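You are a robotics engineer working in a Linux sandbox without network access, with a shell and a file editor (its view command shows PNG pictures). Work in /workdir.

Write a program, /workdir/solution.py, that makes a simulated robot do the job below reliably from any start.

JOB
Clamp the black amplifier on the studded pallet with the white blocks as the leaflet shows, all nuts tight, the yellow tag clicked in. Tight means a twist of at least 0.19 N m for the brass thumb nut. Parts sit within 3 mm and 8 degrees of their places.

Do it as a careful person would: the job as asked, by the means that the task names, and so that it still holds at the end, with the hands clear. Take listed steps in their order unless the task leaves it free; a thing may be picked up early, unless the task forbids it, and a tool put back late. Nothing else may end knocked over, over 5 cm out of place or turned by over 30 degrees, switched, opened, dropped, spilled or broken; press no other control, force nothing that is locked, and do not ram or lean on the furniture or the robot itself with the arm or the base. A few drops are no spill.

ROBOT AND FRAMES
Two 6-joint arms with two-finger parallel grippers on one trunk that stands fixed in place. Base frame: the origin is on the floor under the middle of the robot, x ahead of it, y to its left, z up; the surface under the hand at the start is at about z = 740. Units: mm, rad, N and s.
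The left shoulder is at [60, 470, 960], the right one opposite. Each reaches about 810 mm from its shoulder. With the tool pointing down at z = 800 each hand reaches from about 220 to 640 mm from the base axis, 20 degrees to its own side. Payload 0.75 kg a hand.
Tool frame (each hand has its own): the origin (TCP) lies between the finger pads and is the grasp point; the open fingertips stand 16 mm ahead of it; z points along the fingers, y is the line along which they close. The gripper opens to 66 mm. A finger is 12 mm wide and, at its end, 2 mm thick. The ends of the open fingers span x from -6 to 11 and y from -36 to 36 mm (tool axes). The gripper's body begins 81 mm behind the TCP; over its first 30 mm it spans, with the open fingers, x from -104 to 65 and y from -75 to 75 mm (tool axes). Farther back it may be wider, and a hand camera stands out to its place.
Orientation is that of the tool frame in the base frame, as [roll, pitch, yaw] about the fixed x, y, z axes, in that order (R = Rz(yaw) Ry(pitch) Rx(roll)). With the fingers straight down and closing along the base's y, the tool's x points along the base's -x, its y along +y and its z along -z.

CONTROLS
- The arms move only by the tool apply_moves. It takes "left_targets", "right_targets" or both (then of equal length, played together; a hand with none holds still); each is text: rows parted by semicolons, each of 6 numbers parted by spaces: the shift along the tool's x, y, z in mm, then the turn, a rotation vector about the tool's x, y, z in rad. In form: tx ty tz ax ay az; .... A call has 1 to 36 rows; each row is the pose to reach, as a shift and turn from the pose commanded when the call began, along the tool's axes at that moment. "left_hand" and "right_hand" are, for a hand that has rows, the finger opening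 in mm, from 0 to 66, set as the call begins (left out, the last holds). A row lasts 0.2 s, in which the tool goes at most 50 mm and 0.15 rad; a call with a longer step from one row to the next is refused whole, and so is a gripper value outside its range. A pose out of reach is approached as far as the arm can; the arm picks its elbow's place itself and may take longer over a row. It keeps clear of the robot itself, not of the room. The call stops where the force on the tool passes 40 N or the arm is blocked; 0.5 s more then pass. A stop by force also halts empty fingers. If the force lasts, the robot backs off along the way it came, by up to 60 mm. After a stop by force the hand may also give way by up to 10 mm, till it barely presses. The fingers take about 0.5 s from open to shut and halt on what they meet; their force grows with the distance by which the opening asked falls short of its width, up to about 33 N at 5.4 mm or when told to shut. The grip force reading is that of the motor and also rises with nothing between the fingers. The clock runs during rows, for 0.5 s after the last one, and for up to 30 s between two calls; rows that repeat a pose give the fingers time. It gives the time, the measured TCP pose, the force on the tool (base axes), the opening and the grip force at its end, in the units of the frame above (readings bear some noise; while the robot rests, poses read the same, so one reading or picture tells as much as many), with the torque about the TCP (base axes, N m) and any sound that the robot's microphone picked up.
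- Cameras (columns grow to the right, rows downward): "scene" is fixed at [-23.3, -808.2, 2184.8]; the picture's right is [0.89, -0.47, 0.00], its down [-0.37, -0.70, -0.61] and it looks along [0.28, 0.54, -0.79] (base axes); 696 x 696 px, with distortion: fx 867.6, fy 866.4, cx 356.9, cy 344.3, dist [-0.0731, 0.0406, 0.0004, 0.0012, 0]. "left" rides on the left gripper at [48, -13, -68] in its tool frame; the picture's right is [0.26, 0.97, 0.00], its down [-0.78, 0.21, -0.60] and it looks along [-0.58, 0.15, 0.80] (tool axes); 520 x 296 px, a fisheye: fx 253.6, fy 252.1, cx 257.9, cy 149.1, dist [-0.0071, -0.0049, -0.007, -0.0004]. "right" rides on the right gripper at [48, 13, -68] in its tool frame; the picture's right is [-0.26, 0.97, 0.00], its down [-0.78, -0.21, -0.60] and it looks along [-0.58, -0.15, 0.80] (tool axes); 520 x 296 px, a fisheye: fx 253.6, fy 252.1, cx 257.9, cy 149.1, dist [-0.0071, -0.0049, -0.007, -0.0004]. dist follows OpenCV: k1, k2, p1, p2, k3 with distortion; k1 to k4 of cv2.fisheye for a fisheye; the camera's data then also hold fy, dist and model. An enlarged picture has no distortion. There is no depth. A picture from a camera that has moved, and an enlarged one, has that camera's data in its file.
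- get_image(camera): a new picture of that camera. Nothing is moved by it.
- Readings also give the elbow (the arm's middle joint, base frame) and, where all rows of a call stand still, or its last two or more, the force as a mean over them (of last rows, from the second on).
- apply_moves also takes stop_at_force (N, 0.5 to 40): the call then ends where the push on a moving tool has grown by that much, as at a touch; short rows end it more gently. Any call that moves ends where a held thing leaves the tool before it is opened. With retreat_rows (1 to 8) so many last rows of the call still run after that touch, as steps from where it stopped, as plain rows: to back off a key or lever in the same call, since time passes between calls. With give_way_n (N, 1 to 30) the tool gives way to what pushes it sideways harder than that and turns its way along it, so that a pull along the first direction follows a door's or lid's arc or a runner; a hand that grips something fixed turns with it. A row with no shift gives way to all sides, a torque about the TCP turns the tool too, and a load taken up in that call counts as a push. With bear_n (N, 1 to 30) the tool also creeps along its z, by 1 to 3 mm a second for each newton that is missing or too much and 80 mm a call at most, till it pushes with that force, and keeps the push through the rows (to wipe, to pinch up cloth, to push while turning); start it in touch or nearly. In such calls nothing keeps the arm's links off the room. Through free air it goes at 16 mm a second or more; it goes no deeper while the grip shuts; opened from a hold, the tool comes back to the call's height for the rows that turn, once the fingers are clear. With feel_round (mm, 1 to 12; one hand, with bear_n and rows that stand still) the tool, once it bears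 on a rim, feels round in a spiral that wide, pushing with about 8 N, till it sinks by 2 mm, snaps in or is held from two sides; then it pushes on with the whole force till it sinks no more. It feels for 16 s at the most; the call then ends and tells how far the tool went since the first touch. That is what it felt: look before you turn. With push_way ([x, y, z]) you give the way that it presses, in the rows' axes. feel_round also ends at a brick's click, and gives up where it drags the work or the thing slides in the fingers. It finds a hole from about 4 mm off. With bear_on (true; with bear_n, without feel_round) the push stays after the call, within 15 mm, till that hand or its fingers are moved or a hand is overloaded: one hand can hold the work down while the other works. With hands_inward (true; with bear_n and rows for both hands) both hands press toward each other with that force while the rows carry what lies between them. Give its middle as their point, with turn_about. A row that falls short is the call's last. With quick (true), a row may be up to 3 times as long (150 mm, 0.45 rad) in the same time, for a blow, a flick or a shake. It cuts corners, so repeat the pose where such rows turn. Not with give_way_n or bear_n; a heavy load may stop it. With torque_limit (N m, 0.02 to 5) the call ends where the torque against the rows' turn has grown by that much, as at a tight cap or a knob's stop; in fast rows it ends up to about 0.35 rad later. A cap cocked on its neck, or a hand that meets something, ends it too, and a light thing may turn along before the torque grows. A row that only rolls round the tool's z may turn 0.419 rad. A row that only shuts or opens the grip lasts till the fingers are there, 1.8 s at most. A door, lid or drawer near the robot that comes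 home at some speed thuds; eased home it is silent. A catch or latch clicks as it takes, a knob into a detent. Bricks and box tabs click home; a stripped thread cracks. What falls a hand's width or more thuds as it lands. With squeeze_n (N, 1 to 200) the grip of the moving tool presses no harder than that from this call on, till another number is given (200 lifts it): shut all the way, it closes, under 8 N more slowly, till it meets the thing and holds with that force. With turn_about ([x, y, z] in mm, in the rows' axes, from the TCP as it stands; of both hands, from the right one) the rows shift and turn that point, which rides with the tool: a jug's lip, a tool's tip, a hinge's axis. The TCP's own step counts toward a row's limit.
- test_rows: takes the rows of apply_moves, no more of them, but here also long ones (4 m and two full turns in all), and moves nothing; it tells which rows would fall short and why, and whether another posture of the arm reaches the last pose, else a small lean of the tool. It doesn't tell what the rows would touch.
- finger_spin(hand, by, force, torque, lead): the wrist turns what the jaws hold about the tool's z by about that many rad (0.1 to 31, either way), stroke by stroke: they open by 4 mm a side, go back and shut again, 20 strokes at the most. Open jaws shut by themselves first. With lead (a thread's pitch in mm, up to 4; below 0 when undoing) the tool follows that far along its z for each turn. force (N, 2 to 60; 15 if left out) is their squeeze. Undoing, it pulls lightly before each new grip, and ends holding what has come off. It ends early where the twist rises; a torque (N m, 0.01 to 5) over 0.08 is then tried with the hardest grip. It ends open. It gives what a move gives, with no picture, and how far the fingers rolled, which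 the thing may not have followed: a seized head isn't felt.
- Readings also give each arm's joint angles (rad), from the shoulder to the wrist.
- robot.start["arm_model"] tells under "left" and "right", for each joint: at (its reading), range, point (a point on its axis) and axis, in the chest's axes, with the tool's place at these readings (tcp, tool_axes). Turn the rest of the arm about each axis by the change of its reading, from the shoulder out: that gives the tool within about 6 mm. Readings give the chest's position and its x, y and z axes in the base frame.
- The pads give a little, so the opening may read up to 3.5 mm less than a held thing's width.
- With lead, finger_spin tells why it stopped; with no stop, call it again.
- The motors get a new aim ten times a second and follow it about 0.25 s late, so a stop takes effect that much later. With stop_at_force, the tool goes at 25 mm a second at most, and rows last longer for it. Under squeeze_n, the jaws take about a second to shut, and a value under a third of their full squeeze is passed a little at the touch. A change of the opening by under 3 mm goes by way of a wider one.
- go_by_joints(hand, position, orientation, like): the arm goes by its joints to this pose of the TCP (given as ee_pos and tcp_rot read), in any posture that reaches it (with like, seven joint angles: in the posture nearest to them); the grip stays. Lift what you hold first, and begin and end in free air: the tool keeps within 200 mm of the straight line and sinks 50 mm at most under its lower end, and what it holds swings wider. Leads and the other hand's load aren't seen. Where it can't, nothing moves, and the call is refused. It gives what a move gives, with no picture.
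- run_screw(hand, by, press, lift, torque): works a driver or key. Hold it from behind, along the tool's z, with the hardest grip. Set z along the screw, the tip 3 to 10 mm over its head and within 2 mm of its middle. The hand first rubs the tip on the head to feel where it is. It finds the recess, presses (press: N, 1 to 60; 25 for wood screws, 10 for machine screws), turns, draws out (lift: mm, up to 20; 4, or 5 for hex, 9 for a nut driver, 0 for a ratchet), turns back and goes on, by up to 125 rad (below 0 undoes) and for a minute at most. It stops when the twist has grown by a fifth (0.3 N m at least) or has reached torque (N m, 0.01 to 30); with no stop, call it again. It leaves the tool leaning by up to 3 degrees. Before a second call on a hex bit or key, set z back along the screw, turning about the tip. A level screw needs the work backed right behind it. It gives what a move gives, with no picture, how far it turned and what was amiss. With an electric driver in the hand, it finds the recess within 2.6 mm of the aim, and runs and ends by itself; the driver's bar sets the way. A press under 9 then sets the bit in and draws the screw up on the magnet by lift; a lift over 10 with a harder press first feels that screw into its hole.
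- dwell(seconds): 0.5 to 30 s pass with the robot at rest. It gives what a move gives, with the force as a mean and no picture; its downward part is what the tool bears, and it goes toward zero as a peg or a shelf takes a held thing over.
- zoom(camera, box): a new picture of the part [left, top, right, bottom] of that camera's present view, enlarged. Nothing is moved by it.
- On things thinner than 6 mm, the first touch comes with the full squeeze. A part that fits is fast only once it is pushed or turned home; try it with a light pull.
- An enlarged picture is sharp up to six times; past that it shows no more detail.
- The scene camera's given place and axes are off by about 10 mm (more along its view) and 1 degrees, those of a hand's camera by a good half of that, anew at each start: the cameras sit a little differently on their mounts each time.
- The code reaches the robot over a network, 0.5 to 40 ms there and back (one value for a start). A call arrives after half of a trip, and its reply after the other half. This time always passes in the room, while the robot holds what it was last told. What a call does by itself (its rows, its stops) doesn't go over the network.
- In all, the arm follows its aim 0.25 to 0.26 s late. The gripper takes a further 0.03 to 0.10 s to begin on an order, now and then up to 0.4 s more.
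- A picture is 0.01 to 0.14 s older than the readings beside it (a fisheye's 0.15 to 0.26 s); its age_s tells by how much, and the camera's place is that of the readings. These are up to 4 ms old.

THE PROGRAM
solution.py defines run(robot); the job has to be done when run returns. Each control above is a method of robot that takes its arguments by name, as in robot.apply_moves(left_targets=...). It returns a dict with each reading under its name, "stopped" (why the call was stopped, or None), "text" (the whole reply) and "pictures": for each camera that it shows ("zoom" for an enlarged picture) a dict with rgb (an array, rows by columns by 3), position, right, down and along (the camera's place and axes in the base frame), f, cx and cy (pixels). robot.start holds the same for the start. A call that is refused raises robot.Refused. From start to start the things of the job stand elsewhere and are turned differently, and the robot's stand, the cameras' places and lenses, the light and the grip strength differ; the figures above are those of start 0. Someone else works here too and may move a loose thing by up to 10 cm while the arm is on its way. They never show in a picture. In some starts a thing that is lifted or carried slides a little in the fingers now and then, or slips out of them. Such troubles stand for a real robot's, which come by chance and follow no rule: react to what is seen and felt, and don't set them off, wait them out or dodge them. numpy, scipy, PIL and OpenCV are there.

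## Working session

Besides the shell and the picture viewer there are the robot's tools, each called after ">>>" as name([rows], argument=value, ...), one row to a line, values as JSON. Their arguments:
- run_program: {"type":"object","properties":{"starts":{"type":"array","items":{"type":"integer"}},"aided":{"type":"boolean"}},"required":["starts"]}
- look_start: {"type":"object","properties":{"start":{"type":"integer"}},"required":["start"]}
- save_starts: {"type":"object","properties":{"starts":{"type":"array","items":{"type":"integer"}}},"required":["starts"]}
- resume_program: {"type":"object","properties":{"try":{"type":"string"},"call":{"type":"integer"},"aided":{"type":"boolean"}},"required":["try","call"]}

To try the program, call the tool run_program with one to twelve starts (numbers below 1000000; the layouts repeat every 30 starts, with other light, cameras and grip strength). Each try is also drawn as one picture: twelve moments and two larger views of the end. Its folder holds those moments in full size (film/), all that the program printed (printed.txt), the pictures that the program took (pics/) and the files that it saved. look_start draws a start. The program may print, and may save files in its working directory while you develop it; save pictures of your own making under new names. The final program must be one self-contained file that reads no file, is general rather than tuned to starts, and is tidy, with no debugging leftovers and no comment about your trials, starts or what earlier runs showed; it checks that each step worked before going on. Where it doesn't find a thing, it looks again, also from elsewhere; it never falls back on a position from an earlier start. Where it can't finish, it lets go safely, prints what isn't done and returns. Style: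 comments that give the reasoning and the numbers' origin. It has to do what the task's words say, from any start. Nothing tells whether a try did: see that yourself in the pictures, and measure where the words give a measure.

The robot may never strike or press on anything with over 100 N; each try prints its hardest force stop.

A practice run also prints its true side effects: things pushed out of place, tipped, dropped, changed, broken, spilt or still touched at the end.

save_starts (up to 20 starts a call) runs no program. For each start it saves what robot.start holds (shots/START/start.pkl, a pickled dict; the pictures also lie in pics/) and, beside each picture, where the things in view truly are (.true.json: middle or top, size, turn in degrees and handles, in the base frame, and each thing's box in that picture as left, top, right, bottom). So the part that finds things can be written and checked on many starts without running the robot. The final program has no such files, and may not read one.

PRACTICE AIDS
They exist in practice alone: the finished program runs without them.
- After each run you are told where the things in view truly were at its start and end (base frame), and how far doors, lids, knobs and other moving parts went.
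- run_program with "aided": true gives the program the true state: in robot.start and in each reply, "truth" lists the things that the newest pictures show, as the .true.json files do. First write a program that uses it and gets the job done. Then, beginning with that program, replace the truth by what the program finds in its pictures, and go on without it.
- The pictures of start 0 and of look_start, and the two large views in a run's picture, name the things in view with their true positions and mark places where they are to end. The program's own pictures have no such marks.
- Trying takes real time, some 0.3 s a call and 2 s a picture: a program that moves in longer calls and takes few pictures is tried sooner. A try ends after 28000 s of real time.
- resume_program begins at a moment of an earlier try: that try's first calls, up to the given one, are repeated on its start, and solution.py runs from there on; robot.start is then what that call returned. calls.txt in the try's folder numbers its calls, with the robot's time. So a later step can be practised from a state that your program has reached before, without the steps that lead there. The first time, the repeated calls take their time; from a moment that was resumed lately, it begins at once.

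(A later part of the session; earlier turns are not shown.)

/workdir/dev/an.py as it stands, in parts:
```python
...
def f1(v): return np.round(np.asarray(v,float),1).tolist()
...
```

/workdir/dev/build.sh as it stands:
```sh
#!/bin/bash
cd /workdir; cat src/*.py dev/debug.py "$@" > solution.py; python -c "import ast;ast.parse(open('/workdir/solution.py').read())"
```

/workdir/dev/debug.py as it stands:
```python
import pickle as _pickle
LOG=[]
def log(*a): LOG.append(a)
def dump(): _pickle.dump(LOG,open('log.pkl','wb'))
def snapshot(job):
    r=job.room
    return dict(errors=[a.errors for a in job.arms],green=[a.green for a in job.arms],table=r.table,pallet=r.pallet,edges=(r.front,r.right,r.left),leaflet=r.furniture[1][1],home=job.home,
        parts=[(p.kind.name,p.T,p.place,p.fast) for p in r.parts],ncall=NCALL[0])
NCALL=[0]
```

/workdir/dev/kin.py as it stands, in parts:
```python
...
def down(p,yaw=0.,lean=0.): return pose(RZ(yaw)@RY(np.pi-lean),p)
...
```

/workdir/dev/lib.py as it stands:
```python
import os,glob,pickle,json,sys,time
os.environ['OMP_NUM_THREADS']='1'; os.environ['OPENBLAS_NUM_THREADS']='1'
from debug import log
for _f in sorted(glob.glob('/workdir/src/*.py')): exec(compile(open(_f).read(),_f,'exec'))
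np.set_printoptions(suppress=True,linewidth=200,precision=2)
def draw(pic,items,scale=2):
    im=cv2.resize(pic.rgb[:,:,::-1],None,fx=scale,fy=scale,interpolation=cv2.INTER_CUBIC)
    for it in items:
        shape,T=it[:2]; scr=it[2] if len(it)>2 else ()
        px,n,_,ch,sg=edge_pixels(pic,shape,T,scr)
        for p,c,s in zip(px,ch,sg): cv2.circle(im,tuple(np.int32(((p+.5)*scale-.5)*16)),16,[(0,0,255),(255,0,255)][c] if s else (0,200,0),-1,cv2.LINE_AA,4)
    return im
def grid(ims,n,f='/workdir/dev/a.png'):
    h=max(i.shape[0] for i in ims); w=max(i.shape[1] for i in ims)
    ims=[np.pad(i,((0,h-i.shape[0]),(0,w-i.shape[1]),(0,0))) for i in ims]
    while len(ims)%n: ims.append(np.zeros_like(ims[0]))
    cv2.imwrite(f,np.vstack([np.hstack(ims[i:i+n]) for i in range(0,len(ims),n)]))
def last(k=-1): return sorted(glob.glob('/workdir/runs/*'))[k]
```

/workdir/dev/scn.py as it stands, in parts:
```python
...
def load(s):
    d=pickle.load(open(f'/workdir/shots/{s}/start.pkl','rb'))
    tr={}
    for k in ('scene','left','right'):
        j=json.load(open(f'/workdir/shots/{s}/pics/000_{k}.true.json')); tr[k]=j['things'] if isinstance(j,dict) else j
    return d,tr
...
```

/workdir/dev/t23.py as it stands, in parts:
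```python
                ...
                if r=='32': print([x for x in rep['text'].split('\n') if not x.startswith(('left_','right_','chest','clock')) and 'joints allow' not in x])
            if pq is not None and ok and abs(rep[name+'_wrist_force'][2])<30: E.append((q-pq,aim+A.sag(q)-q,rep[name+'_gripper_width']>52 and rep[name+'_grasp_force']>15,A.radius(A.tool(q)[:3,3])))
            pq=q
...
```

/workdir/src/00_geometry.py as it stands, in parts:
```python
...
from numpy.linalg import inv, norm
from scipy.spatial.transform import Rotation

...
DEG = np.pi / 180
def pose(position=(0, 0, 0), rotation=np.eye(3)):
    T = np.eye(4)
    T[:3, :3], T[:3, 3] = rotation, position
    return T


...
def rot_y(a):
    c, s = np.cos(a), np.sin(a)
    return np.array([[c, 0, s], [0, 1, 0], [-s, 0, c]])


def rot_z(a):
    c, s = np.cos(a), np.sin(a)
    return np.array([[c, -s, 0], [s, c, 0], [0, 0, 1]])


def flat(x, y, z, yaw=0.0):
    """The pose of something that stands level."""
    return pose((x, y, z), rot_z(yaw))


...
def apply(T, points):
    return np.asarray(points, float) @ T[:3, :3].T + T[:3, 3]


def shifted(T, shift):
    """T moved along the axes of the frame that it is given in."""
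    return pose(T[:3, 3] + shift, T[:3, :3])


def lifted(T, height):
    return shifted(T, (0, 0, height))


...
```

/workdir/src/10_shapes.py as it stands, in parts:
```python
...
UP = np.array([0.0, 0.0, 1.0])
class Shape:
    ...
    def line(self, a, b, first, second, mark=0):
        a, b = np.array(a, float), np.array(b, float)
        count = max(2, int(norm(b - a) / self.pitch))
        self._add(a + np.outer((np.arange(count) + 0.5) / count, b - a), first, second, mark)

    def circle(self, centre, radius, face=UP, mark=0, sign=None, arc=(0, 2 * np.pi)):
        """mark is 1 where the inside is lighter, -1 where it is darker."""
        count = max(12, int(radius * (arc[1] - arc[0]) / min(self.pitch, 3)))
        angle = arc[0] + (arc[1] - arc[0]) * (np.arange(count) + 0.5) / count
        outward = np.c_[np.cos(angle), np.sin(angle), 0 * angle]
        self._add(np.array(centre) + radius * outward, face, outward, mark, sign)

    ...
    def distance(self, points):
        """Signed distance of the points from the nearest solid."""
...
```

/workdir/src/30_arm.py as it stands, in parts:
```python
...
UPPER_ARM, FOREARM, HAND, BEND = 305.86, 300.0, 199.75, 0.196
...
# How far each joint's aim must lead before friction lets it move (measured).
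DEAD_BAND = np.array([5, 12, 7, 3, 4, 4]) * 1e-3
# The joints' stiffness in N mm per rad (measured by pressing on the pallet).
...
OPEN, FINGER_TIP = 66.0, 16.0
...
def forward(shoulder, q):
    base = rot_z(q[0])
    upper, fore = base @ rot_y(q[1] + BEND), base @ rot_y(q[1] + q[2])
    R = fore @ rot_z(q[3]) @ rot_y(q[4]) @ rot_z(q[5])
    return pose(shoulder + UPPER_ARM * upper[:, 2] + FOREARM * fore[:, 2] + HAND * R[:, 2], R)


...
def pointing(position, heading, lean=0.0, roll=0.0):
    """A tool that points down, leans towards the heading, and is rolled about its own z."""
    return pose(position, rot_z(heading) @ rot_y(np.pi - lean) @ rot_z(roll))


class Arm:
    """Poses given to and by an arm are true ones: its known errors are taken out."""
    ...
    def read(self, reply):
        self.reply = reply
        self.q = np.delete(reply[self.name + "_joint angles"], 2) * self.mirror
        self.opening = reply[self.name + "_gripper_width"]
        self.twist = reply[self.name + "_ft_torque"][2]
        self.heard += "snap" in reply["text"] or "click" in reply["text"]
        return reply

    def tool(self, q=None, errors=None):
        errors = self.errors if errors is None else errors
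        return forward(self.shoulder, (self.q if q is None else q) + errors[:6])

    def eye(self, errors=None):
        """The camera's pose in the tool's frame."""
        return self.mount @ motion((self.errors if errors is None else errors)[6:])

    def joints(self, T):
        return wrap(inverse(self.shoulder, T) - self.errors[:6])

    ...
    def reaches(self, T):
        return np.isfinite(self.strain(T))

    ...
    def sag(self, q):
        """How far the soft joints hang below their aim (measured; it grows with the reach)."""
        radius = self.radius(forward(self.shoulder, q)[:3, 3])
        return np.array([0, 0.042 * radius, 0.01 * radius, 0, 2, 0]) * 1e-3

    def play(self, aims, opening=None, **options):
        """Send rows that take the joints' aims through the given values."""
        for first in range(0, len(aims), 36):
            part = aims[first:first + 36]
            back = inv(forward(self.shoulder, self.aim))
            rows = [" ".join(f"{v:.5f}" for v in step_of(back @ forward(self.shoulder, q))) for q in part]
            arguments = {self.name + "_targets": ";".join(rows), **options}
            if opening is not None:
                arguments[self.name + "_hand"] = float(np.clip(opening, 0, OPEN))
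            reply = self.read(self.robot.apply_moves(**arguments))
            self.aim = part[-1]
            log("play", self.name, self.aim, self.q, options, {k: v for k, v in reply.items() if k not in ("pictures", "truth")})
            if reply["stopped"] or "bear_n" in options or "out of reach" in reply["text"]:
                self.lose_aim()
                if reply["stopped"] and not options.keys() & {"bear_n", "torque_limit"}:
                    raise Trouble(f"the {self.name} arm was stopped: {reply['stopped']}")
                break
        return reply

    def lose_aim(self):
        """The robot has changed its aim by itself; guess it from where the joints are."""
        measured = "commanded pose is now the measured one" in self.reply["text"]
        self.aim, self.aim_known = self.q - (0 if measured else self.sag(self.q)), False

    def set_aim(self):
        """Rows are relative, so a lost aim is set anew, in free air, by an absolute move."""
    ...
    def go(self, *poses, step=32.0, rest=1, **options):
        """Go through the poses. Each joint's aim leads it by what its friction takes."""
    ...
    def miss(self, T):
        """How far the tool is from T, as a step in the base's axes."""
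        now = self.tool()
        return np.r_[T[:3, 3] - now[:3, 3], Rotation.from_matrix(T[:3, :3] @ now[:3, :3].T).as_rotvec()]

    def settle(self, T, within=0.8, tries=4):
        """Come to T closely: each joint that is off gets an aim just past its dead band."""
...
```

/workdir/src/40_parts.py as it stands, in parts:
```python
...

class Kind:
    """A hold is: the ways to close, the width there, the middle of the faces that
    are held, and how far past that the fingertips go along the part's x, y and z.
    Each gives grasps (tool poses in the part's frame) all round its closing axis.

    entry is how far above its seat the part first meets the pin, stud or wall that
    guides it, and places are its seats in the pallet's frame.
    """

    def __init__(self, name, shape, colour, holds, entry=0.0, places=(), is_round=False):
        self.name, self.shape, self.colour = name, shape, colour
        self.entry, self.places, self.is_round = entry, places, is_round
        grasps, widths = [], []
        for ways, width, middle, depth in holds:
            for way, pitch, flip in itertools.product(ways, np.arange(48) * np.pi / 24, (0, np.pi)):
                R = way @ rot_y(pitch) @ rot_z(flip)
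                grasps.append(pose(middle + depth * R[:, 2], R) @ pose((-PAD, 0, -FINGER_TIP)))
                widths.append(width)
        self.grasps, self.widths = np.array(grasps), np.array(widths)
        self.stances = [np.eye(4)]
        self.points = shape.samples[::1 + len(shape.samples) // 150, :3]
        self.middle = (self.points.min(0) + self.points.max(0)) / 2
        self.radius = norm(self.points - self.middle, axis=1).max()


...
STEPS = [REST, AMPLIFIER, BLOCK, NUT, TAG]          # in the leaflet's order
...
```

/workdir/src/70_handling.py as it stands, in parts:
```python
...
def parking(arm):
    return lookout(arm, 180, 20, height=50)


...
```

```bash
cd /workdir/dev; python an.py start32 | cut -c1-400; ls ../runs | tail -5
```

```text
cal [396.4, -0.6, 752.3] 56 22

#0 t=220 call 95 parts 12 blue rest left [319.3, 181.9]->[396.6, 67.4] lean 0 last  [46] res0.92 res0.97 [47] res0.98 res0.96 [48] res0.82 pal1.00
     entry h=2.3 [-0.5, 0.9, -2.3, 0.3, 0.1, 0.1]
     home h=-0.9 [-0.4, 0.7, 0.9, 0.3, 0.1, 0.1] [49] pal0.97 res0.97
     fitted [-0.2, -0.5, -1.5, 0.2, 0.4, -0.2] 0.97
#1 t=256 call 115 parts 12 blue rest left [292.0, 277.8]->[395.7, -68.9] lean 15 last  [50] amp0.96 res0.98 [51] amp0.98 res0.84 [52] res0.94 pal0.98
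     entry h=7.3 [-1.2, 1.8, -7.3, 0.6, 0.3, -0.1]
     pressed h=3.3 [1.2, -0.8, -3.3, -0.3, 0.2, 0.3]
     home h=-1.4 [0.1, -0.5, 1.4, 0.0, 0.0, -0.1] [53] pal0.98 res0.96
     fitted [0.5, 0.4, -1.2, -0.1, -0.3, 0.2] 0.96
#2 t=294 call 136 parts 12 amplifier left [467.5, 306.5]->[395.9, -0.5] lean 0 last  [54] amp0.78 [55] amp0.83 [56] amp0.84 pal1.00
     entry h=5.9 [0.5, 0.3, -5.9, 0.0, 0.2, 0.1]
     home h=1.3 [-0.1, 2.9, -1.3, 0.6, 0.2, 0.1] [57] pal0.86 amp0.74
     fitted [2.0, -0.0, -1.3, 0.1, 0.1, 0.5] 0.74
#3 t=334 call 159 parts 12 white block right [345.8, -223.3]->[440.0, -42.1] lean 0 last  [58] blo0.92 blo0.86 blo0.94 nut0.84 [59] nut0.00 nut0.00 blo1.00 blo0.99 blo0.94 nut0.82 [60] blo0.97 pal0.99
     entry h=31.5 [-0.3, -1.5, -31.5, -0.5, 0.3, 0.2]
     pressed h=32.3 [-0.3, -1.5, -32.3, -0.6, 0.4, 0.2] {the right tool went since the first touch: [0.4, -1.7, -20.1] | stopped in row 3 (right hand): it sank and bears again, or is held from two sides; the commanded pose is now the measured one}
     felt h=12.1 [-0.9, 0.5, -12.1, 0.3, -0.2, 0.4]
     home h=7.4 [-0.8, -1.2, -7.4, -0.2, 0.3, 0.3] {the right tool went since the first touch: [0.0, 0.3, 0.7]}
     felt home h=-0.1 [-3.7, -2.3, 0.1, -0.7, 0.3, -0.1] [61] pal0.90 blo0.91
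     fitted [-0.4, 0.2, 0.5, 0.4, -0.6, -0.5] 0.91
#4 t=397 call 181 parts 12 white block right [292.3, -251.5]->[354.1, -41.0] lean 8 last  [62] blo0.94 [63] blo0.95 [64] blo0.68 pal0.77
     entry h=25.1 [0.6, 1.4, -25.1, 0.3, -0.1, -0.2]
     home h=0.5 [0.2, 0.2, -0.5, 0.0, -0.0, -0.2] [65] pal0.87 blo0.91
     fitted [-0.7, -0.5, 0.7, 1.2, -0.2, 0.8] 0.91
#5 t=440 call 205 parts 12 white block right [583.8, -273.3]->[354.7, 42.4] lean 8 last  [66] blo0.96 nut0.00 nut0.00 nut0.00 nut0.00 [67] blo0.96 nut0.00 nut0.00 blo0.98 nut0.00 nut0.00 nut0.00 nut0.00 [68] blo0.75 pal0.90
     entry h=27.1 [0.1, -0.9, -27.1, -0.4, 0.1, -0.1]
     home h=12.6 [-0.9, -1.1, -12.6, -0.4, 0.4, -0.2] {the right tool went since the first touch: [-1.5, -3.1, -11.3] | stopped in row 3 (right hand): it sank and bears again, or is held from two sides; the commanded pose is now the measured one}
     felt home h=6.5 [-0.1, -0.5, -6.5, -0.3, 0.2, -0.0] [69] blo0.85 pal0.88
     entry h=25.4 [-0.1, 0.2, -25.4, -0.2, 0.1, -0.0]
     home h=0.9 [-0.2, -0.5, -0.9, -0.2, 0.0, -0.0] [70] pal0.96 blo0.95
     fitted [-0.5, -0.1, 0.7, 1.1, -0.2, -0.3] 0.95
#6 t=497 call 238 parts 12 white block right [452.3, -275.8]->[308.5, 109.7] lean 15 wait  [71] nut0.76 blo0.97 nut0.83 [72] nut0.80 blo0.99 nut0.88 nut0.00 nut0.00 [73] blo0.76 [74] blo0.92
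#7 t=532 call 256 parts 12 white block left [307.9, 109.5]->[442.0, 43.0] lean 0 last  [75] blo0.88 [76] blo0.96 [77] blo0.95 pal0.93
     entry h=31.8 [-1.9, 0.6, -31.8, 0.3, 0.3, 0.0]
     pressed h=32.6 [-2.5, 1.2, -32.6, 0.6, 0.5, -0.0] {the left tool went since the first touch: [-4.2, 3.7, -31.5] | stopped in row 3 (left hand): it sank and bears again, or is held from two sides; the commanded pose is now the measured one}
     felt h=0.3 [2.8, -2.6, -0.3, 0.7, 1.1, -0.1]
     home h=6.5 [-0.4, -0.6, -6.5, 0.3, 0.1, -0.1] {the left tool went since the first touch: [0.2, -0.2, 0.5]}
     felt home h=-0.4 [-1.6, 2.4, 0.4, 0.8, 0.6, -0.2] [78] pal0.93 blo0.95
     fitted [-0.3, -0.3, -0.3, 0.3, 0.1, 0.8] 0.95
#8 t=611 call 286 parts 12 thumb nut right [525.8, -194.7]->[350.1, -41.5] lean 0 last  [79] nut0.00 nut0.00 nut0.77 [80] nut0.00 nut0.00 nut0.76 [81] nut0.75 pal0.99 [82] nut0.75 pal0.98 [83] nut0.76 pal0.99 [84] nut0.74 pal0.99
  !! the thumb nut doesn't go into its place
018_start44
018_start46
018_start52
019_start32
019_start33
```

```bash
cd /workdir/dev; cat lib.py | head -40; cat > t30.py <<'E'
from an import *
rows=[]
for d in sorted(glob.glob('/workdir/runs/01[89]*')):
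    try: L=pickle.load(open(d+'/log.pkl','rb'))
    except Exception as e: continue
    if not isinstance(L,list): continue
    P=[l for l in L if l[0]=='play']
    print(d,len(P), len(P[0]) if P else None)
E
python t30.py
```

```text
import os,glob,pickle,json,sys,time
os.environ['OMP_NUM_THREADS']='1'; os.environ['OPENBLAS_NUM_THREADS']='1'
from debug import log
for _f in sorted(glob.glob('/workdir/src/*.py')): exec(compile(open(_f).read(),_f,'exec'))
np.set_printoptions(suppress=True,linewidth=200,precision=2)
def draw(pic,items,scale=2):
    im=cv2.resize(pic.rgb[:,:,::-1],None,fx=scale,fy=scale,interpolation=cv2.INTER_CUBIC)
    for it in items:
        shape,T=it[:2]; scr=it[2] if len(it)>2 else ()
        px,n,_,ch,sg=edge_pixels(pic,shape,T,scr)
        for p,c,s in zip(px,ch,sg): cv2.circle(im,tuple(np.int32(((p+.5)*scale-.5)*16)),16,[(0,0,255),(255,0,255)][c] if s else (0,200,0),-1,cv2.LINE_AA,4)
    return im
def grid(ims,n,f='/workdir/dev/a.png'):
    h=max(i.shape[0] for i in ims); w=max(i.shape[1] for i in ims)
    ims=[np.pad(i,((0,h-i.shape[0]),(0,w-i.shape[1]),(0,0))) for i in ims]
    while len(ims)%n: ims.append(np.zeros_like(ims[0]))
    cv2.imwrite(f,np.vstack([np.hstack(ims[i:i+n]) for i in range(0,len(ims),n)]))
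def last(k=-1): return sorted(glob.glob('/workdir/runs/*'))[k]
/workdir/runs/018_start39 43 6
/workdir/runs/018_start40 43 6
/workdir/runs/018_start41 43 6
/workdir/runs/018_start42 43 6
/workdir/runs/018_start43 43 6
/workdir/runs/018_start44 43 6
/workdir/runs/018_start46 43 6
/workdir/runs/018_start52 43 6
/workdir/runs/019_start32 217 6
/workdir/runs/019_start33 127 6
```

```bash
cd /workdir/dev; cat > t30.py <<'E'
from an import *
import matplotlib; matplotlib.use('Agg'); import matplotlib.pyplot as plt
rows=[]
for n,d in enumerate(sorted(glob.glob('/workdir/runs/01[89]*'))):
    L=pickle.load(open(d+'/log.pkl','rb'))
    prev={}; known={'left':True,'right':True}
    for l in L:
        if l[0]=='route': known[l[1]]=True
        if l[0]!='play': continue
        a=l[1]; aim,q=l[2],l[3]
        if l[5]['stopped'] or 'bear_n' in l[4]: known[a]=False
        if a in prev and known[a]:
            T=forward(np.zeros(3),q)
            rows.append(np.r_[n,a=='left',q,aim-q,q-prev[a],T[2,3]+960,l[5][a+'_gripper_width']])
        prev[a]=q
R=np.array(rows); np.save('r30.npy',R)
q,e,dq=R[:,2:8],R[:,8:14]*1e3,R[:,14:20]
def levers(q):
    base=rot_z(q[0]); upper,fore=base@rot_y(q[1]+BEND),base@rot_y(q[1]+q[2]); T=forward(np.zeros(3),q)
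    out=base[:,0]; ax4=(fore@rot_z(q[3]))[:,1]
    return upper[:,2]@out,fore[:,2]@out,T[:3,2]@out,T[:3,0]@out,np.cross(T[:3,2],-UP)@ax4,np.cross(T[:3,0],-UP)@ax4,np.cross(T[:3,2],-UP)@fore[:,2],np.cross(T[:3,0],-UP)@fore[:,2]
F=np.array([levers(x) for x in q])
fig,ax=plt.subplots(2,3,figsize=(15,8))
feats={0:[],1:[0,1,2],2:[1,2],3:[6,7],4:[4,5],5:[]}
for j in range(6):
    ok=(abs(dq[:,j])>0.004)&((R[:,20]>800)|(R[:,21]>60))
    s=np.sign(dq[:,j]); X=np.c_[np.ones(len(q)),s,F[:,feats[j]]]
    w=ok*1.0
    for _ in range(30):
        c=np.linalg.lstsq(X*w[:,None],e[:,j]*w,rcond=None)[0]; r=e[:,j]-X@c; w=ok/np.sqrt(1+(r/1.5)**2)
    print(j,ok.sum(),c,np.median(abs(r[ok])))
    g=e[:,j]-X[:,2:]@c[2:]-c[0]
    A=ax.flat[j]; A.scatter((np.sign(dq[:,j])*np.log10(1+abs(dq[:,j])*1e3))[(R[:,20]>800)],g[R[:,20]>800],c=(R[:,0]*2+R[:,1])[R[:,20]>800],s=8,cmap='tab20'); A.set_ylim(-25,25); A.grid(); A.set_title(str(j))
plt.tight_layout(); plt.savefig('a.png',dpi=80)
E
python t30.py
```

```text
Traceback (most recent call last):
  File "/workdir/dev/t30.py", line 2, in <module>
    import matplotlib; matplotlib.use('Agg'); import matplotlib.pyplot as plt
    ^^^^^^^^^^^^^^^^^
ModuleNotFoundError: No module named 'matplotlib'
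```

View /workdir/dev/a.png

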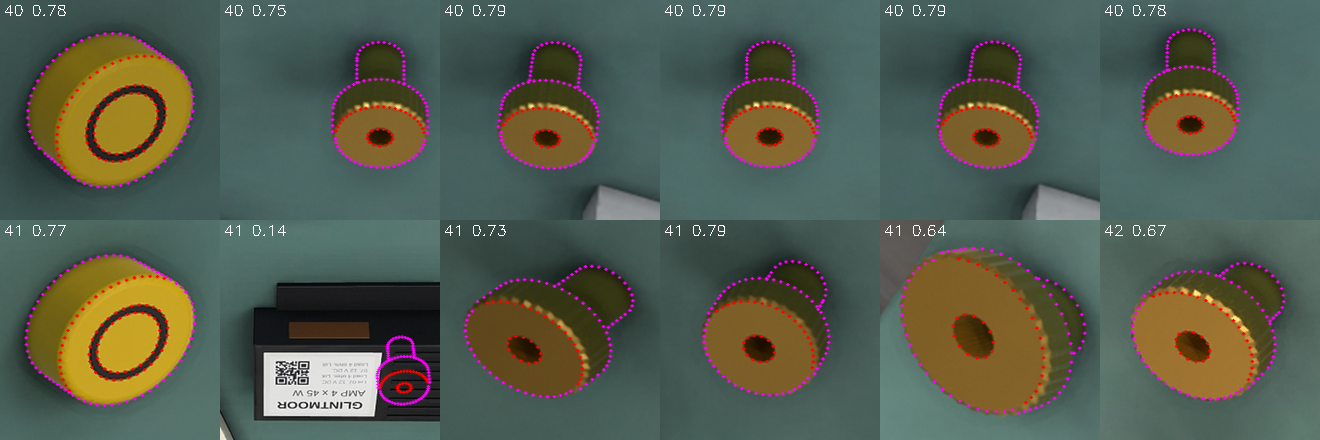

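```bash
cd /workdir/dev; cat >> lib.py <<'E'
def scatter(x,y,c=None,xl=None,yl=None,title='',size=(400,300),dy=5):
    x,y=np.asarray(x,float),np.asarray(y,float); W,H=size; im=np.full((H,W,3),255,np.uint8)
    xl=xl or (x.min(),x.max()+1e-9); yl=yl or (y.min(),y.max()+1e-9)
    X=lambda v:int(10+(v-xl[0])/(xl[1]-xl[0])*(W-20)); Y=lambda v:int(H-10-(v-yl[0])/(yl[1]-yl[0])*(H-20))
    for v in np.arange(np.ceil(yl[0]/dy)*dy,yl[1],dy):
        cv2.line(im,(0,Y(v)),(W,Y(v)),(90,90,90) if abs(v)<1e-9 else (220,220,220),1); cv2.putText(im,f'{v:g}',(0,Y(v)),0,.35,(0,0,0))
    cols=np.random.default_rng(3).integers(0,220,(64,3))
    for i in range(len(x)): cv2.circle(im,(X(x[i]),Y(y[i])),2,cols[int(c[i])%64 if c is not None else 0].tolist(),-1)
    cv2.putText(im,f'{title} x {xl[0]:.2f}..{xl[1]:.2f}',(30,12),0,.45,(0,0,0)); return im
E
sed -i '/^import matplotlib/d; s/^fig,ax=.*/ims=[]/; /^plt.tight/d; /A=ax.flat/d' t30.py
cat >> t30.py <<'E'
    m=R[:,20]>800; ims.append(scatter((np.sign(dq[:,j])*np.log10(1+abs(dq[:,j])*1e3))[m],g[m],(R[:,0]*2+R[:,1])[m],yl=(-25,25),title=str(j)))
grid(ims,3)
E
python t30.py
```

```text
0 384 [0.05 5.06] 1.48451912572366
1 437 [ -3.58  11.94 -21.22  -3.16  -1.96] 2.4921140651149827
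2 470 [-2.49  7.89 -7.12 -2.6 ] 2.78495746544745
3 365 [ -0.07   0.37 -10.42   2.05] 1.4458363405300898
4 487 [ 0.62  1.06 -8.9   1.71] 2.547514452163212
5 455 [-0.27  5.81] 2.7249622405099148
```

View /workdir/dev/a.png

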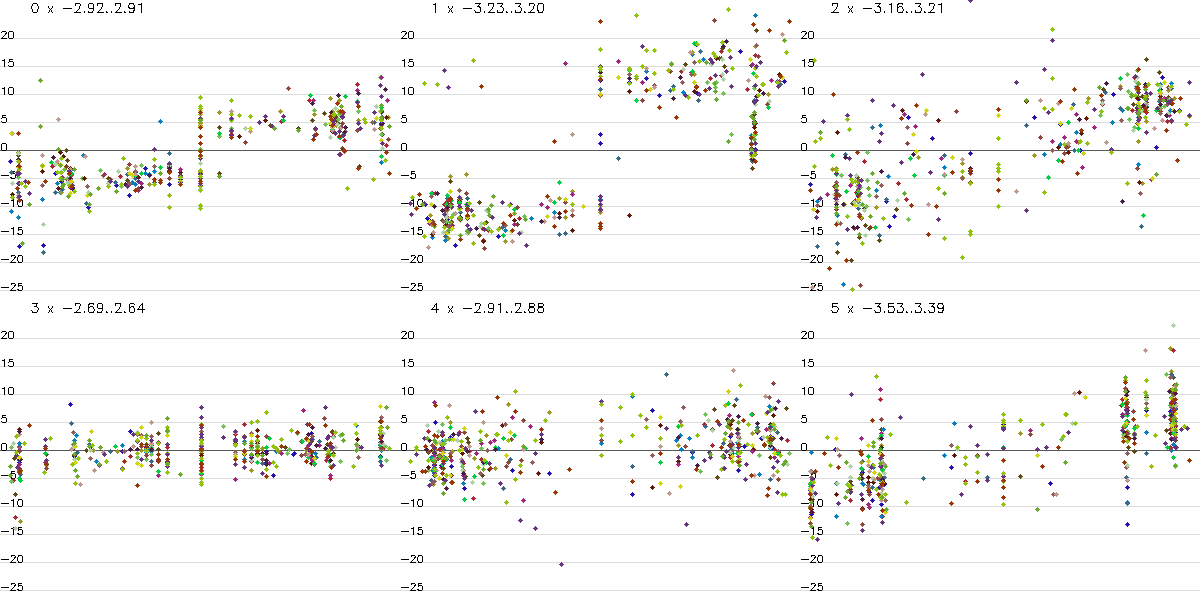

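```bash
cd /workdir; cat > dev/e40.py <<'E'
BAND2=np.array([5,12,8,1,1.5,5.5])*1e-3
def nudge(self,T,k,rows=3):
    off=self.joints(T)-self.q
    way=np.sign(off)*(abs(off)>np.array([0.5,0.5,0.7,1.2,1.2,3])*1e-3)
    edge=self.centre+way*BAND2*k
    lead=self.aim-self.q
    lead=np.where(way>0,np.maximum(lead,edge),np.minimum(lead,edge))
    aim=np.where(way!=0,self.q+off+lead,self.aim)
    before=self.q
    self.play([aim]*rows)
    moved=self.q-before
    self.centre=np.where(abs(moved)>0.5e-3,self.aim-self.q-np.sign(moved)*BAND2,self.centre)
def run(robot):
    arms=[Arm(robot,'left'),Arm(robot,'right')]
    for arm in arms:
        arm.set_aim(); arm.go(shifted(arm.tool(), (min(0, 230 - arm.tool()[0, 3]), 0, 0)), parking(arm), opening=OPEN)
    rng=np.random.default_rng(int(robot.start['left_ee_pos'][0]))
    out=[]
    for arm in arms:
        for n in range(12):
            while True:
                h=-arm.side*rng.uniform(45,62)*DEG; p=arm.shoulder+rot_z(h)@(rng.uniform(470,590),0,-100)
                T=pointing(p,h,rng.choice([0,0,0.15,0.3]),rng.uniform(-2.5,2.5))
                if arm.reaches(shifted(T,(0,0,45))) and arm.reaches(lifted(T,-8)): break
            arm.go(lifted(T,40),lifted(T,13),rest=4)
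            s=n%3; errs=[]
            if s==0:
                arm.go(lifted(T,3),step=4); arm.settle(lifted(T,3),0.6); errs.append(arm.miss(lifted(T,3)))
                arm.go(lifted(T,-3),step=2,rest=2); errs.append(arm.miss(lifted(T,-3)))
            else:
                arm.centre=-arm.sag(arm.q)-np.array([0,0,4e-3,0,0,0])
                for z in (10,7,5,3,1,-1,-3):
                    nudge(arm,lifted(T,z),(0.8,0.5)[s-1]); errs.append(arm.miss(lifted(T,z)))
            log('desc',s,arm.name,np.array(errs))
        arm.go(lifted(arm.tool(),50),parking(arm))
    dump()
E
dev/build.sh dev/e40.py
```

```text
(no output)
```

>>> run_program(starts=[32,33,34], aided=true)

```text
start 32: the program ran to its end; ended at 328 s after 182 calls; force stops 0; side effects: none; picture: runs/020_start32/film.png
truly, at the start (base frame, mm): studded pallet middle [397.0, -7.0, 762.0], turned -90.0 degrees; blue rest middle [292.0, 278.0, 749.0], turned 146.0 degrees; blue rest middle [317.0, 181.0, 749.0], turned 101.0 degrees; black amplifier middle [466.0, 308.0, 754.0], turned 42.0 degrees; white clamp block middle [453.0, -276.0, 749.0], turned 169.0 degrees; white clamp block middle [346.0, -223.0, 749.0], turned 97.0 degrees; white clamp block middle [583.0, -273.0, 749.0], turned -134.0 degrees; white clamp block middle [292.0, -251.0, 749.0], turned -12.0 degrees; brass thumb nut middle [403.0, -338.0, 754.0], turned 143.0 degrees; brass thumb nut middle [525.0, -195.0, 754.0], turned -129.0 degrees; brass thumb nut middle [661.0, -261.0, 754.0], turned -133.0 degrees; brass thumb nut middle [464.0, -204.0, 754.0], turned 133.0 degrees; yellow code tag middle [578.0, 117.0, 748.0], turned 179.0 degrees
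truly, at the end (base frame, mm): studded pallet middle [397.0, -7.0, 762.0], turned -90.0 degrees; blue rest middle [292.0, 278.0, 749.0], turned 146.0 degrees; blue rest middle [317.0, 181.0, 749.0], turned 101.0 degrees; black amplifier middle [466.0, 308.0, 754.0], turned 42.0 degrees; white clamp block middle [453.0, -276.0, 749.0], turned 169.0 degrees; white clamp block middle [346.0, -223.0, 749.0], turned 97.0 degrees; white clamp block middle [583.0, -273.0, 749.0], turned -134.0 degrees; white clamp block middle [292.0, -251.0, 749.0], turned -12.0 degrees; brass thumb nut middle [403.0, -338.0, 754.0], turned 143.0 degrees; brass thumb nut middle [525.0, -195.0, 754.0], turned -129.0 degrees; brass thumb nut middle [661.0, -261.0, 754.0], turned -133.0 degrees; brass thumb nut middle [464.0, -204.0, 754.0], turned 133.0 degrees; yellow code tag middle [578.0, 117.0, 748.0], turned 179.0 degrees; box of nitrile gloves middle [621.0, -570.0, 1064.0], turned -90.0 degrees

start 33: the program ran to its end; ended at 346 s after 181 calls; force stops 0; side effects: none; picture: runs/020_start33/film.png
truly, at the start (base frame, mm): studded pallet middle [360.0, -116.0, 762.0], turned -90.0 degrees; blue rest middle [309.0, 214.0, 749.0], turned 138.0 degrees; blue rest middle [303.0, 105.0, 749.0], turned -133.0 degrees; black amplifier middle [449.0, 144.0, 754.0], turned -170.0 degrees; white clamp block middle [488.0, -316.0, 749.0], turned 122.0 degrees; white clamp block middle [423.0, -363.0, 749.0], turned -137.0 degrees; white clamp block middle [569.0, -333.0, 749.0], turned 156.0 degrees; white clamp block middle [477.0, -443.0, 749.0], turned 160.0 degrees; brass thumb nut middle [320.0, -353.0, 754.0], turned -149.0 degrees; brass thumb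 nut middle [269.0, -327.0, 754.0], turned -96.0 degrees; brass thumb nut middle [578.0, -230.0, 754.0], turned 57.0 degrees; brass thumb nut middle [546.0, -134.0, 754.0], turned -128.0 degrees; yellow code tag middle [610.0, -132.0, 748.0], turned 7.0 degrees; box of nitrile gloves middle [621.0, -670.0, 1064.0], turned -90.0 degrees
truly, at the end (base frame, mm): studded pallet middle [360.0, -116.0, 762.0], turned -90.0 degrees; blue rest middle [309.0, 214.0, 749.0], turned 138.0 degrees; blue rest middle [303.0, 105.0, 749.0], turned -133.0 degrees; black amplifier middle [449.0, 144.0, 754.0], turned -170.0 degrees; white clamp block middle [488.0, -316.0, 749.0], turned 122.0 degrees; white clamp block middle [423.0, -363.0, 749.0], turned -137.0 degrees; white clamp block middle [569.0, -333.0, 749.0], turned 156.0 degrees; white clamp block middle [477.0, -443.0, 749.0], turned 160.0 degrees; brass thumb nut middle [320.0, -353.0, 754.0], turned -149.0 degrees; brass thumb nut middle [269.0, -327.0, 754.0], turned -96.0 degrees; brass thumb nut middle [578.0, -230.0, 754.0], turned 57.0 degrees; brass thumb nut middle [546.0, -134.0, 754.0], turned -128.0 degrees; yellow code tag middle [610.0, -132.0, 748.0], turned 7.0 degrees

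start 34: the program ran to its end; ended at 335 s after 181 calls; force stops 0; side effects: none; picture: runs/020_start34/film.png
truly, at the start (base frame, mm): studded pallet middle [431.0, -106.0, 762.0], turned -1.0 degrees; blue rest middle [482.0, 231.0, 749.0], turned -20.0 degrees; blue rest middle [371.0, 117.0, 749.0], turned 89.0 degrees; black amplifier middle [519.0, 112.0, 754.0], turned -167.0 degrees; white clamp block middle [620.0, -335.0, 749.0], turned -179.0 degrees; white clamp block middle [360.0, -395.0, 749.0], turned -73.0 degrees; white clamp block middle [422.0, -289.0, 749.0], turned 2.0 degrees; white clamp block middle [352.0, -311.0, 749.0], turned -76.0 degrees; brass thumb nut middle [545.0, -363.0, 754.0], turned 15.0 degrees; brass thumb nut middle [419.0, -369.0, 754.0], turned -138.0 degrees; brass thumb nut middle [618.0, -238.0, 754.0], turned 129.0 degrees; brass thumb nut middle [427.0, -424.0, 754.0], turned 24.0 degrees; yellow code tag middle [572.0, 208.0, 748.0], turned -130.0 degrees
truly, at the end (base frame, mm): studded pallet middle [431.0, -106.0, 762.0], turned -1.0 degrees; blue rest middle [482.0, 231.0, 749.0], turned -20.0 degrees; blue rest middle [371.0, 117.0, 749.0], turned 89.0 degrees; black amplifier middle [519.0, 112.0, 754.0], turned -167.0 degrees; white clamp block middle [620.0, -335.0, 749.0], turned -179.0 degrees; white clamp block middle [360.0, -395.0, 749.0], turned -73.0 degrees; white clamp block middle [422.0, -289.0, 749.0], turned 2.0 degrees; white clamp block middle [352.0, -311.0, 749.0], turned -76.0 degrees; brass thumb nut middle [545.0, -363.0, 754.0], turned 15.0 degrees; brass thumb nut middle [419.0, -369.0, 754.0], turned -138.0 degrees; brass thumb nut middle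 [618.0, -238.0, 754.0], turned 129.0 degrees; brass thumb nut middle [427.0, -424.0, 754.0], turned 24.0 degrees; yellow code tag middle [572.0, 208.0, 748.0], turned -130.0 degrees
```

```bash
cd /workdir/dev; cat > t31.py <<'E'
from an import *
D={0:[],1:[],2:[]}
for d in sorted(glob.glob('/workdir/runs/020*')):
    for l in pickle.load(open(d+'/log.pkl','rb')):
        if l[0]=='desc':
            e=l[3]; tip=e[:,:3]+np.cross(e[:,3:],[0,0,-20]); D[l[1]].append(np.c_[norm(tip[:,:2],axis=1),tip[:,2]])
for s in D:
    a=np.array(D[s]); print(s,'lat mean',a[...,0].mean(0),'max',a[...,0].max(0),'\n   z mean',a[...,1].mean(0),'max',abs(a[...,1]).max(0))
E
python t31.py
```

```text
0 lat mean [0.99 0.82] max [2.76 1.43] 
   z mean [ 0.63 -1.16] max [3.13 3.9 ]
1 lat mean [1.   1.08 0.91 1.11 1.3  1.31 0.95] max [3.58 2.94 2.05 3.88 2.55 6.42 2.64] 
   z mean [ 0.64  0.76  0.13  0.26 -0.43 -0.86  0.01] max [ 5.34  3.62 10.01  5.33 11.12  8.36  2.5 ]
2 lat mean [1.18 0.89 1.   0.94 1.29 0.95 1.06] max [3.26 2.37 2.26 1.55 4.18 2.28 2.12] 
   z mean [ 1.61  0.44  0.56 -0.16 -0.12 -0.48 -0.59] max [5.14 3.1  4.8  6.44 4.25 2.84 5.12]
```

```bash
cd /workdir/dev; cat > t32.py <<'E'
from an import *
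L=pickle.load(open('/workdir/runs/020_start33/log.pkl','rb'))
n=0
for i,l in enumerate(L):
    if l[0]=='desc' and l[1]>0 and n<4:
        n+=1
        P=L[i-8:i]; q0=P[0][3]; a0=P[0][2]
        print(l[1],l[2],q0, 'lead',f1((a0-q0)*1e3))
        for p in P[1:]: print('  aim',(p[2]-a0)[:5]*1e3,' q',(p[3]-q0)[:5]*1e3)
E
python t32.py
```

```text
1 left [-1.    0.69  1.16 -0.    1.14 -0.49] lead [5.0, -8.9, -6.7, -0.4, 0.2, -3.4]
  aim [  0.95   8.15 -11.63   3.2   -5.67]  q [ 0.  7.  0.  4. -7.]
  aim [ 1.91 12.69  5.39 -0.6  -8.51]  q [ 4. 16.  5. -1. -4.]
  aim [-10.14 -11.07   5.39   4.2  -22.1 ]  q [  2.  16.   5.  -1. -21.]
  aim [-11.18 -11.07   7.72   7.2  -22.1 ]  q [ -1.  16.   5.   5. -21.]
  aim [ -0.23  12.83  12.68   2.4  -26.  ]  q [  0.  16.   7.   2. -26.]
  aim [  0.73  17.77  18.22   2.4  -29.88]  q [  0.  16.  16.   2. -32.]
  aim [  1.68  25.14   2.86   2.4  -32.71]  q [  0.  30.   5.   4. -23.]
2 left [-0.79  0.82  0.9  -0.    1.41 -2.4 ] lead [4.1, -4.7, -11.0, 0.6, 8.2, -8.5]
  aim [ 0.   11.5  -7.93  3.    5.4 ]  q [ 0. 19. -2.  0. 12.]
  aim [  0.   -11.55   6.26   6.   -11.4 ]  q [ 0. 19. -2.  5. -4.]
  aim [  0.   -14.89  12.     2.5  -15.2 ]  q [  0.  16.  10.   5. -12.]
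  aim [  0.     4.51  -2.79   0.5  -15.2 ]  q [ 0. 16.  3.  5. -9.]
  aim [  0.     7.69  16.82  -1.5  -26.65]  q [  2.  16.  10.  -2. -19.]
  aim [ -9.43  12.7   20.75   5.   -30.99]  q [ -2.  17.  12.   3. -19.]
  aim [  0.13  18.59  25.91   5.   -40.45]  q [ -2.  22.  19.   3. -32.]
1 left [-0.89  0.75  1.04 -0.    1.19 -0.85] lead [5.4, 0.7, -19.6, 2.4, 5.7, 6.7]
  aim [  1.4   18.12 -14.66   0.     3.13]  q [ 2. 24. -9.  0.  9.]
  aim [ -8.2   -6.35 -15.65   0.   -13.12]  q [  2.  24. -14.  -2.  -5.]
  aim [ -8.8   -7.16   5.8    3.8  -17.75]  q [  2.  24. -13.   0.  -7.]
  aim [ -9.4   17.    14.8    3.8  -25.44]  q [  0.  24.   1.   0. -19.]
  aim [  1.    20.4   -1.69   3.8  -25.44]  q [  0.  29.   0.   0. -19.]
  aim [  2.4   20.97  14.45   3.8  -31.16]  q [  0.  33.  -2.   7. -21.]
  aim [  3.8   -1.86  35.36  -5.   -39.84]  q [  2.  33.  10.   2. -28.]
2 left [-0.82  0.69  1.15 -0.    1.3   0.72] lead [3.4, -7.9, -1.6, -0.4, -5.3, 2.5]
  aim [-6.5   7.88  2.51  2.9  -7.8 ]  q [ 0.  9.  5.  0. -9.]
  aim [ -7.11  10.11   4.33   4.9  -14.25]  q [ 0. 14.  5.  0. -9.]
  aim [ -7.71  -8.4    8.95   6.9  -25.78]  q [  0.  14.  10.   9. -25.]
  aim [ -8.32   5.91  11.32  -1.6  -25.78]  q [  0.  14.  17.   2. -30.]
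  aim [ -8.93  10.05  -2.63  -1.6  -25.78]  q [ -2.  14.  17.   0. -35.]
  aim [ -0.03  16.56  -2.63   1.9  -25.78]  q [ -2.  17.  15.   2. -30.]
  aim [  1.36  22.48  14.62   1.9  -38.6 ]  q [ -2.  23.  17.   2. -44.]
```

```bash
cd /workdir
python - <<'E'
import re
def sub(f,a,b,n=1):
    s=open(f).read(); assert s.count(a)>=1,(f,a); open(f,'w').write(s.replace(a,b) if n==0 else s.replace(a,b,n))
f='src/30_arm.py'
sub(f,"np.array([5, 12, 7, 3, 4, 4]) * 1e-3","np.array([5, 12, 7, 1, 1, 5]) * 1e-3")
sub(f,"np.array([0, 0.042 * radius, 0.01 * radius, 0, 2, 0]) * 1e-3","np.array([0, 0.042, 0.016, 0, 0, 0]) * radius * 1e-3")
sub(f,'''                self.lose_aim()
''','''                self.lose_aim("torque_limit" in options)
''')
sub(f,'''    def lose_aim(self):
        """The robot has changed its aim by itself; guess it from where the joints are."""
        measured = "commanded pose is now the measured one" in self.reply["text"]
        self.aim, self.aim_known = self.q - (0 if measured else self.sag(self.q)), False
''','''    def lose_aim(self, leans):
        """The robot has changed its aim by itself: to where the joints are, so that the arm
        leans on what it holds, or, after a push, to where it barely presses."""
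        self.aim, self.aim_known = self.q - (0 if leans else self.sag(self.q)), False
''')
f='src/40_parts.py'
sub(f,"        self.stances = [np.eye(4)]\n","        self.stances = stances(shape, is_round)\n")
sub(f,'''class Kind:
''','''def stances(shape, is_round):
    """The poses in which a shape lies still on a level ground, the upright one first:
    on those faces of its hull that have its centre of mass well above them."""
    ring = [(np.cos(a), np.sin(a)) for a in np.arange(24) * np.pi / 12]
    corners = np.array([corner for box in shape.boxes for corner in itertools.product(*box.T)]
                       + [(x + r * c, y + r * s, z) for x, y, r, *ends in shape.cylinders for c, s in ring for z in ends])
    inside = np.random.default_rng(0).uniform(corners.min(0), corners.max(0), (20000, 3))
    centre = inside[shape.distance(inside) < 0].mean(0)
    faces = np.unique(ConvexHull(corners).equations.round(3) + 0.0, axis=0)
    found = [np.eye(4)]
    for *down, offset in faces:
        foot = centre - (centre @ down + offset) * np.array(down)
        if (faces[:, :3] @ foot + faces[:, 3]).max() < 0.05 and not any(
                abs(T[2, 2] + down[2]) < 0.1 if is_round else T[2, :3] @ down < -0.99 for T in found):
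            R = Rotation.align_vectors([-UP], [down])[0].as_matrix()
            found.append(pose((0, 0, -offset) - (R @ centre) * (1, 1, 0), R))
    return found


class Kind:
''')
sub('src/00_geometry.py',"from scipy.spatial.transform","from scipy.spatial import ConvexHull\nfrom scipy.spatial.transform")
E
cd dev; python - <<'E'
from lib import *
for k in STEPS:
    print(k.name)
    for s in k.stances: print('  up',s[2,:3],'z',round(s[2,3],1),'mid h',round(apply(s,k.middle)[2],1))
E
```

```text
blue rest
  up [0. 0. 1.] z 0.0 mid h 9.4
  up [1. 0. 0.] z 16.0 mid h 16.0
  up [ 0.58  0.   -0.82] z 16.4 mid h 8.7
  up [0. 1. 0.] z 36.0 mid h 36.0
  up [-0.  0. -1.] z 18.8 mid h 9.4
  up [-0. -1.  0.] z 36.0 mid h 36.0
  up [-1.  0.  0.] z 16.0 mid h 16.0
amplifier
  up [0. 0. 1.] z 0.0 mid h 13.4
  up [1. 0. 0.] z 75.0 mid h 75.0
  up [-0.  0. -1.] z 26.8 mid h 13.4
  up [-1.  0.  0.] z 75.0 mid h 75.0
white block
  up [0. 0. 1.] z 0.0 mid h 8.8
  up [1. 0. 0.] z 21.0 mid h 21.0
  up [0. 1. 0.] z 13.0 mid h 13.0
  up [-0.  0. -1.] z 17.6 mid h 8.8
  up [-0.   -0.72  0.7 ] z 0.6 mid h 6.8
  up [-1.  0.  0.] z 21.0 mid h 21.0
thumb nut
  up [0. 0. 1.] z 0.0 mid h 14.5
  up [0.95 0.12 0.29] z 6.0 mid h 10.2
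  up [-0.  0. -1.] z 29.0 mid h 14.5
yellow tag
  up [0. 0. 1.] z 0.0 mid h 8.4
  up [0.99 0.13 0.  ] z 12.9 mid h 12.9
  up [-0.  0. -1.] z 16.0 mid h 7.6
```

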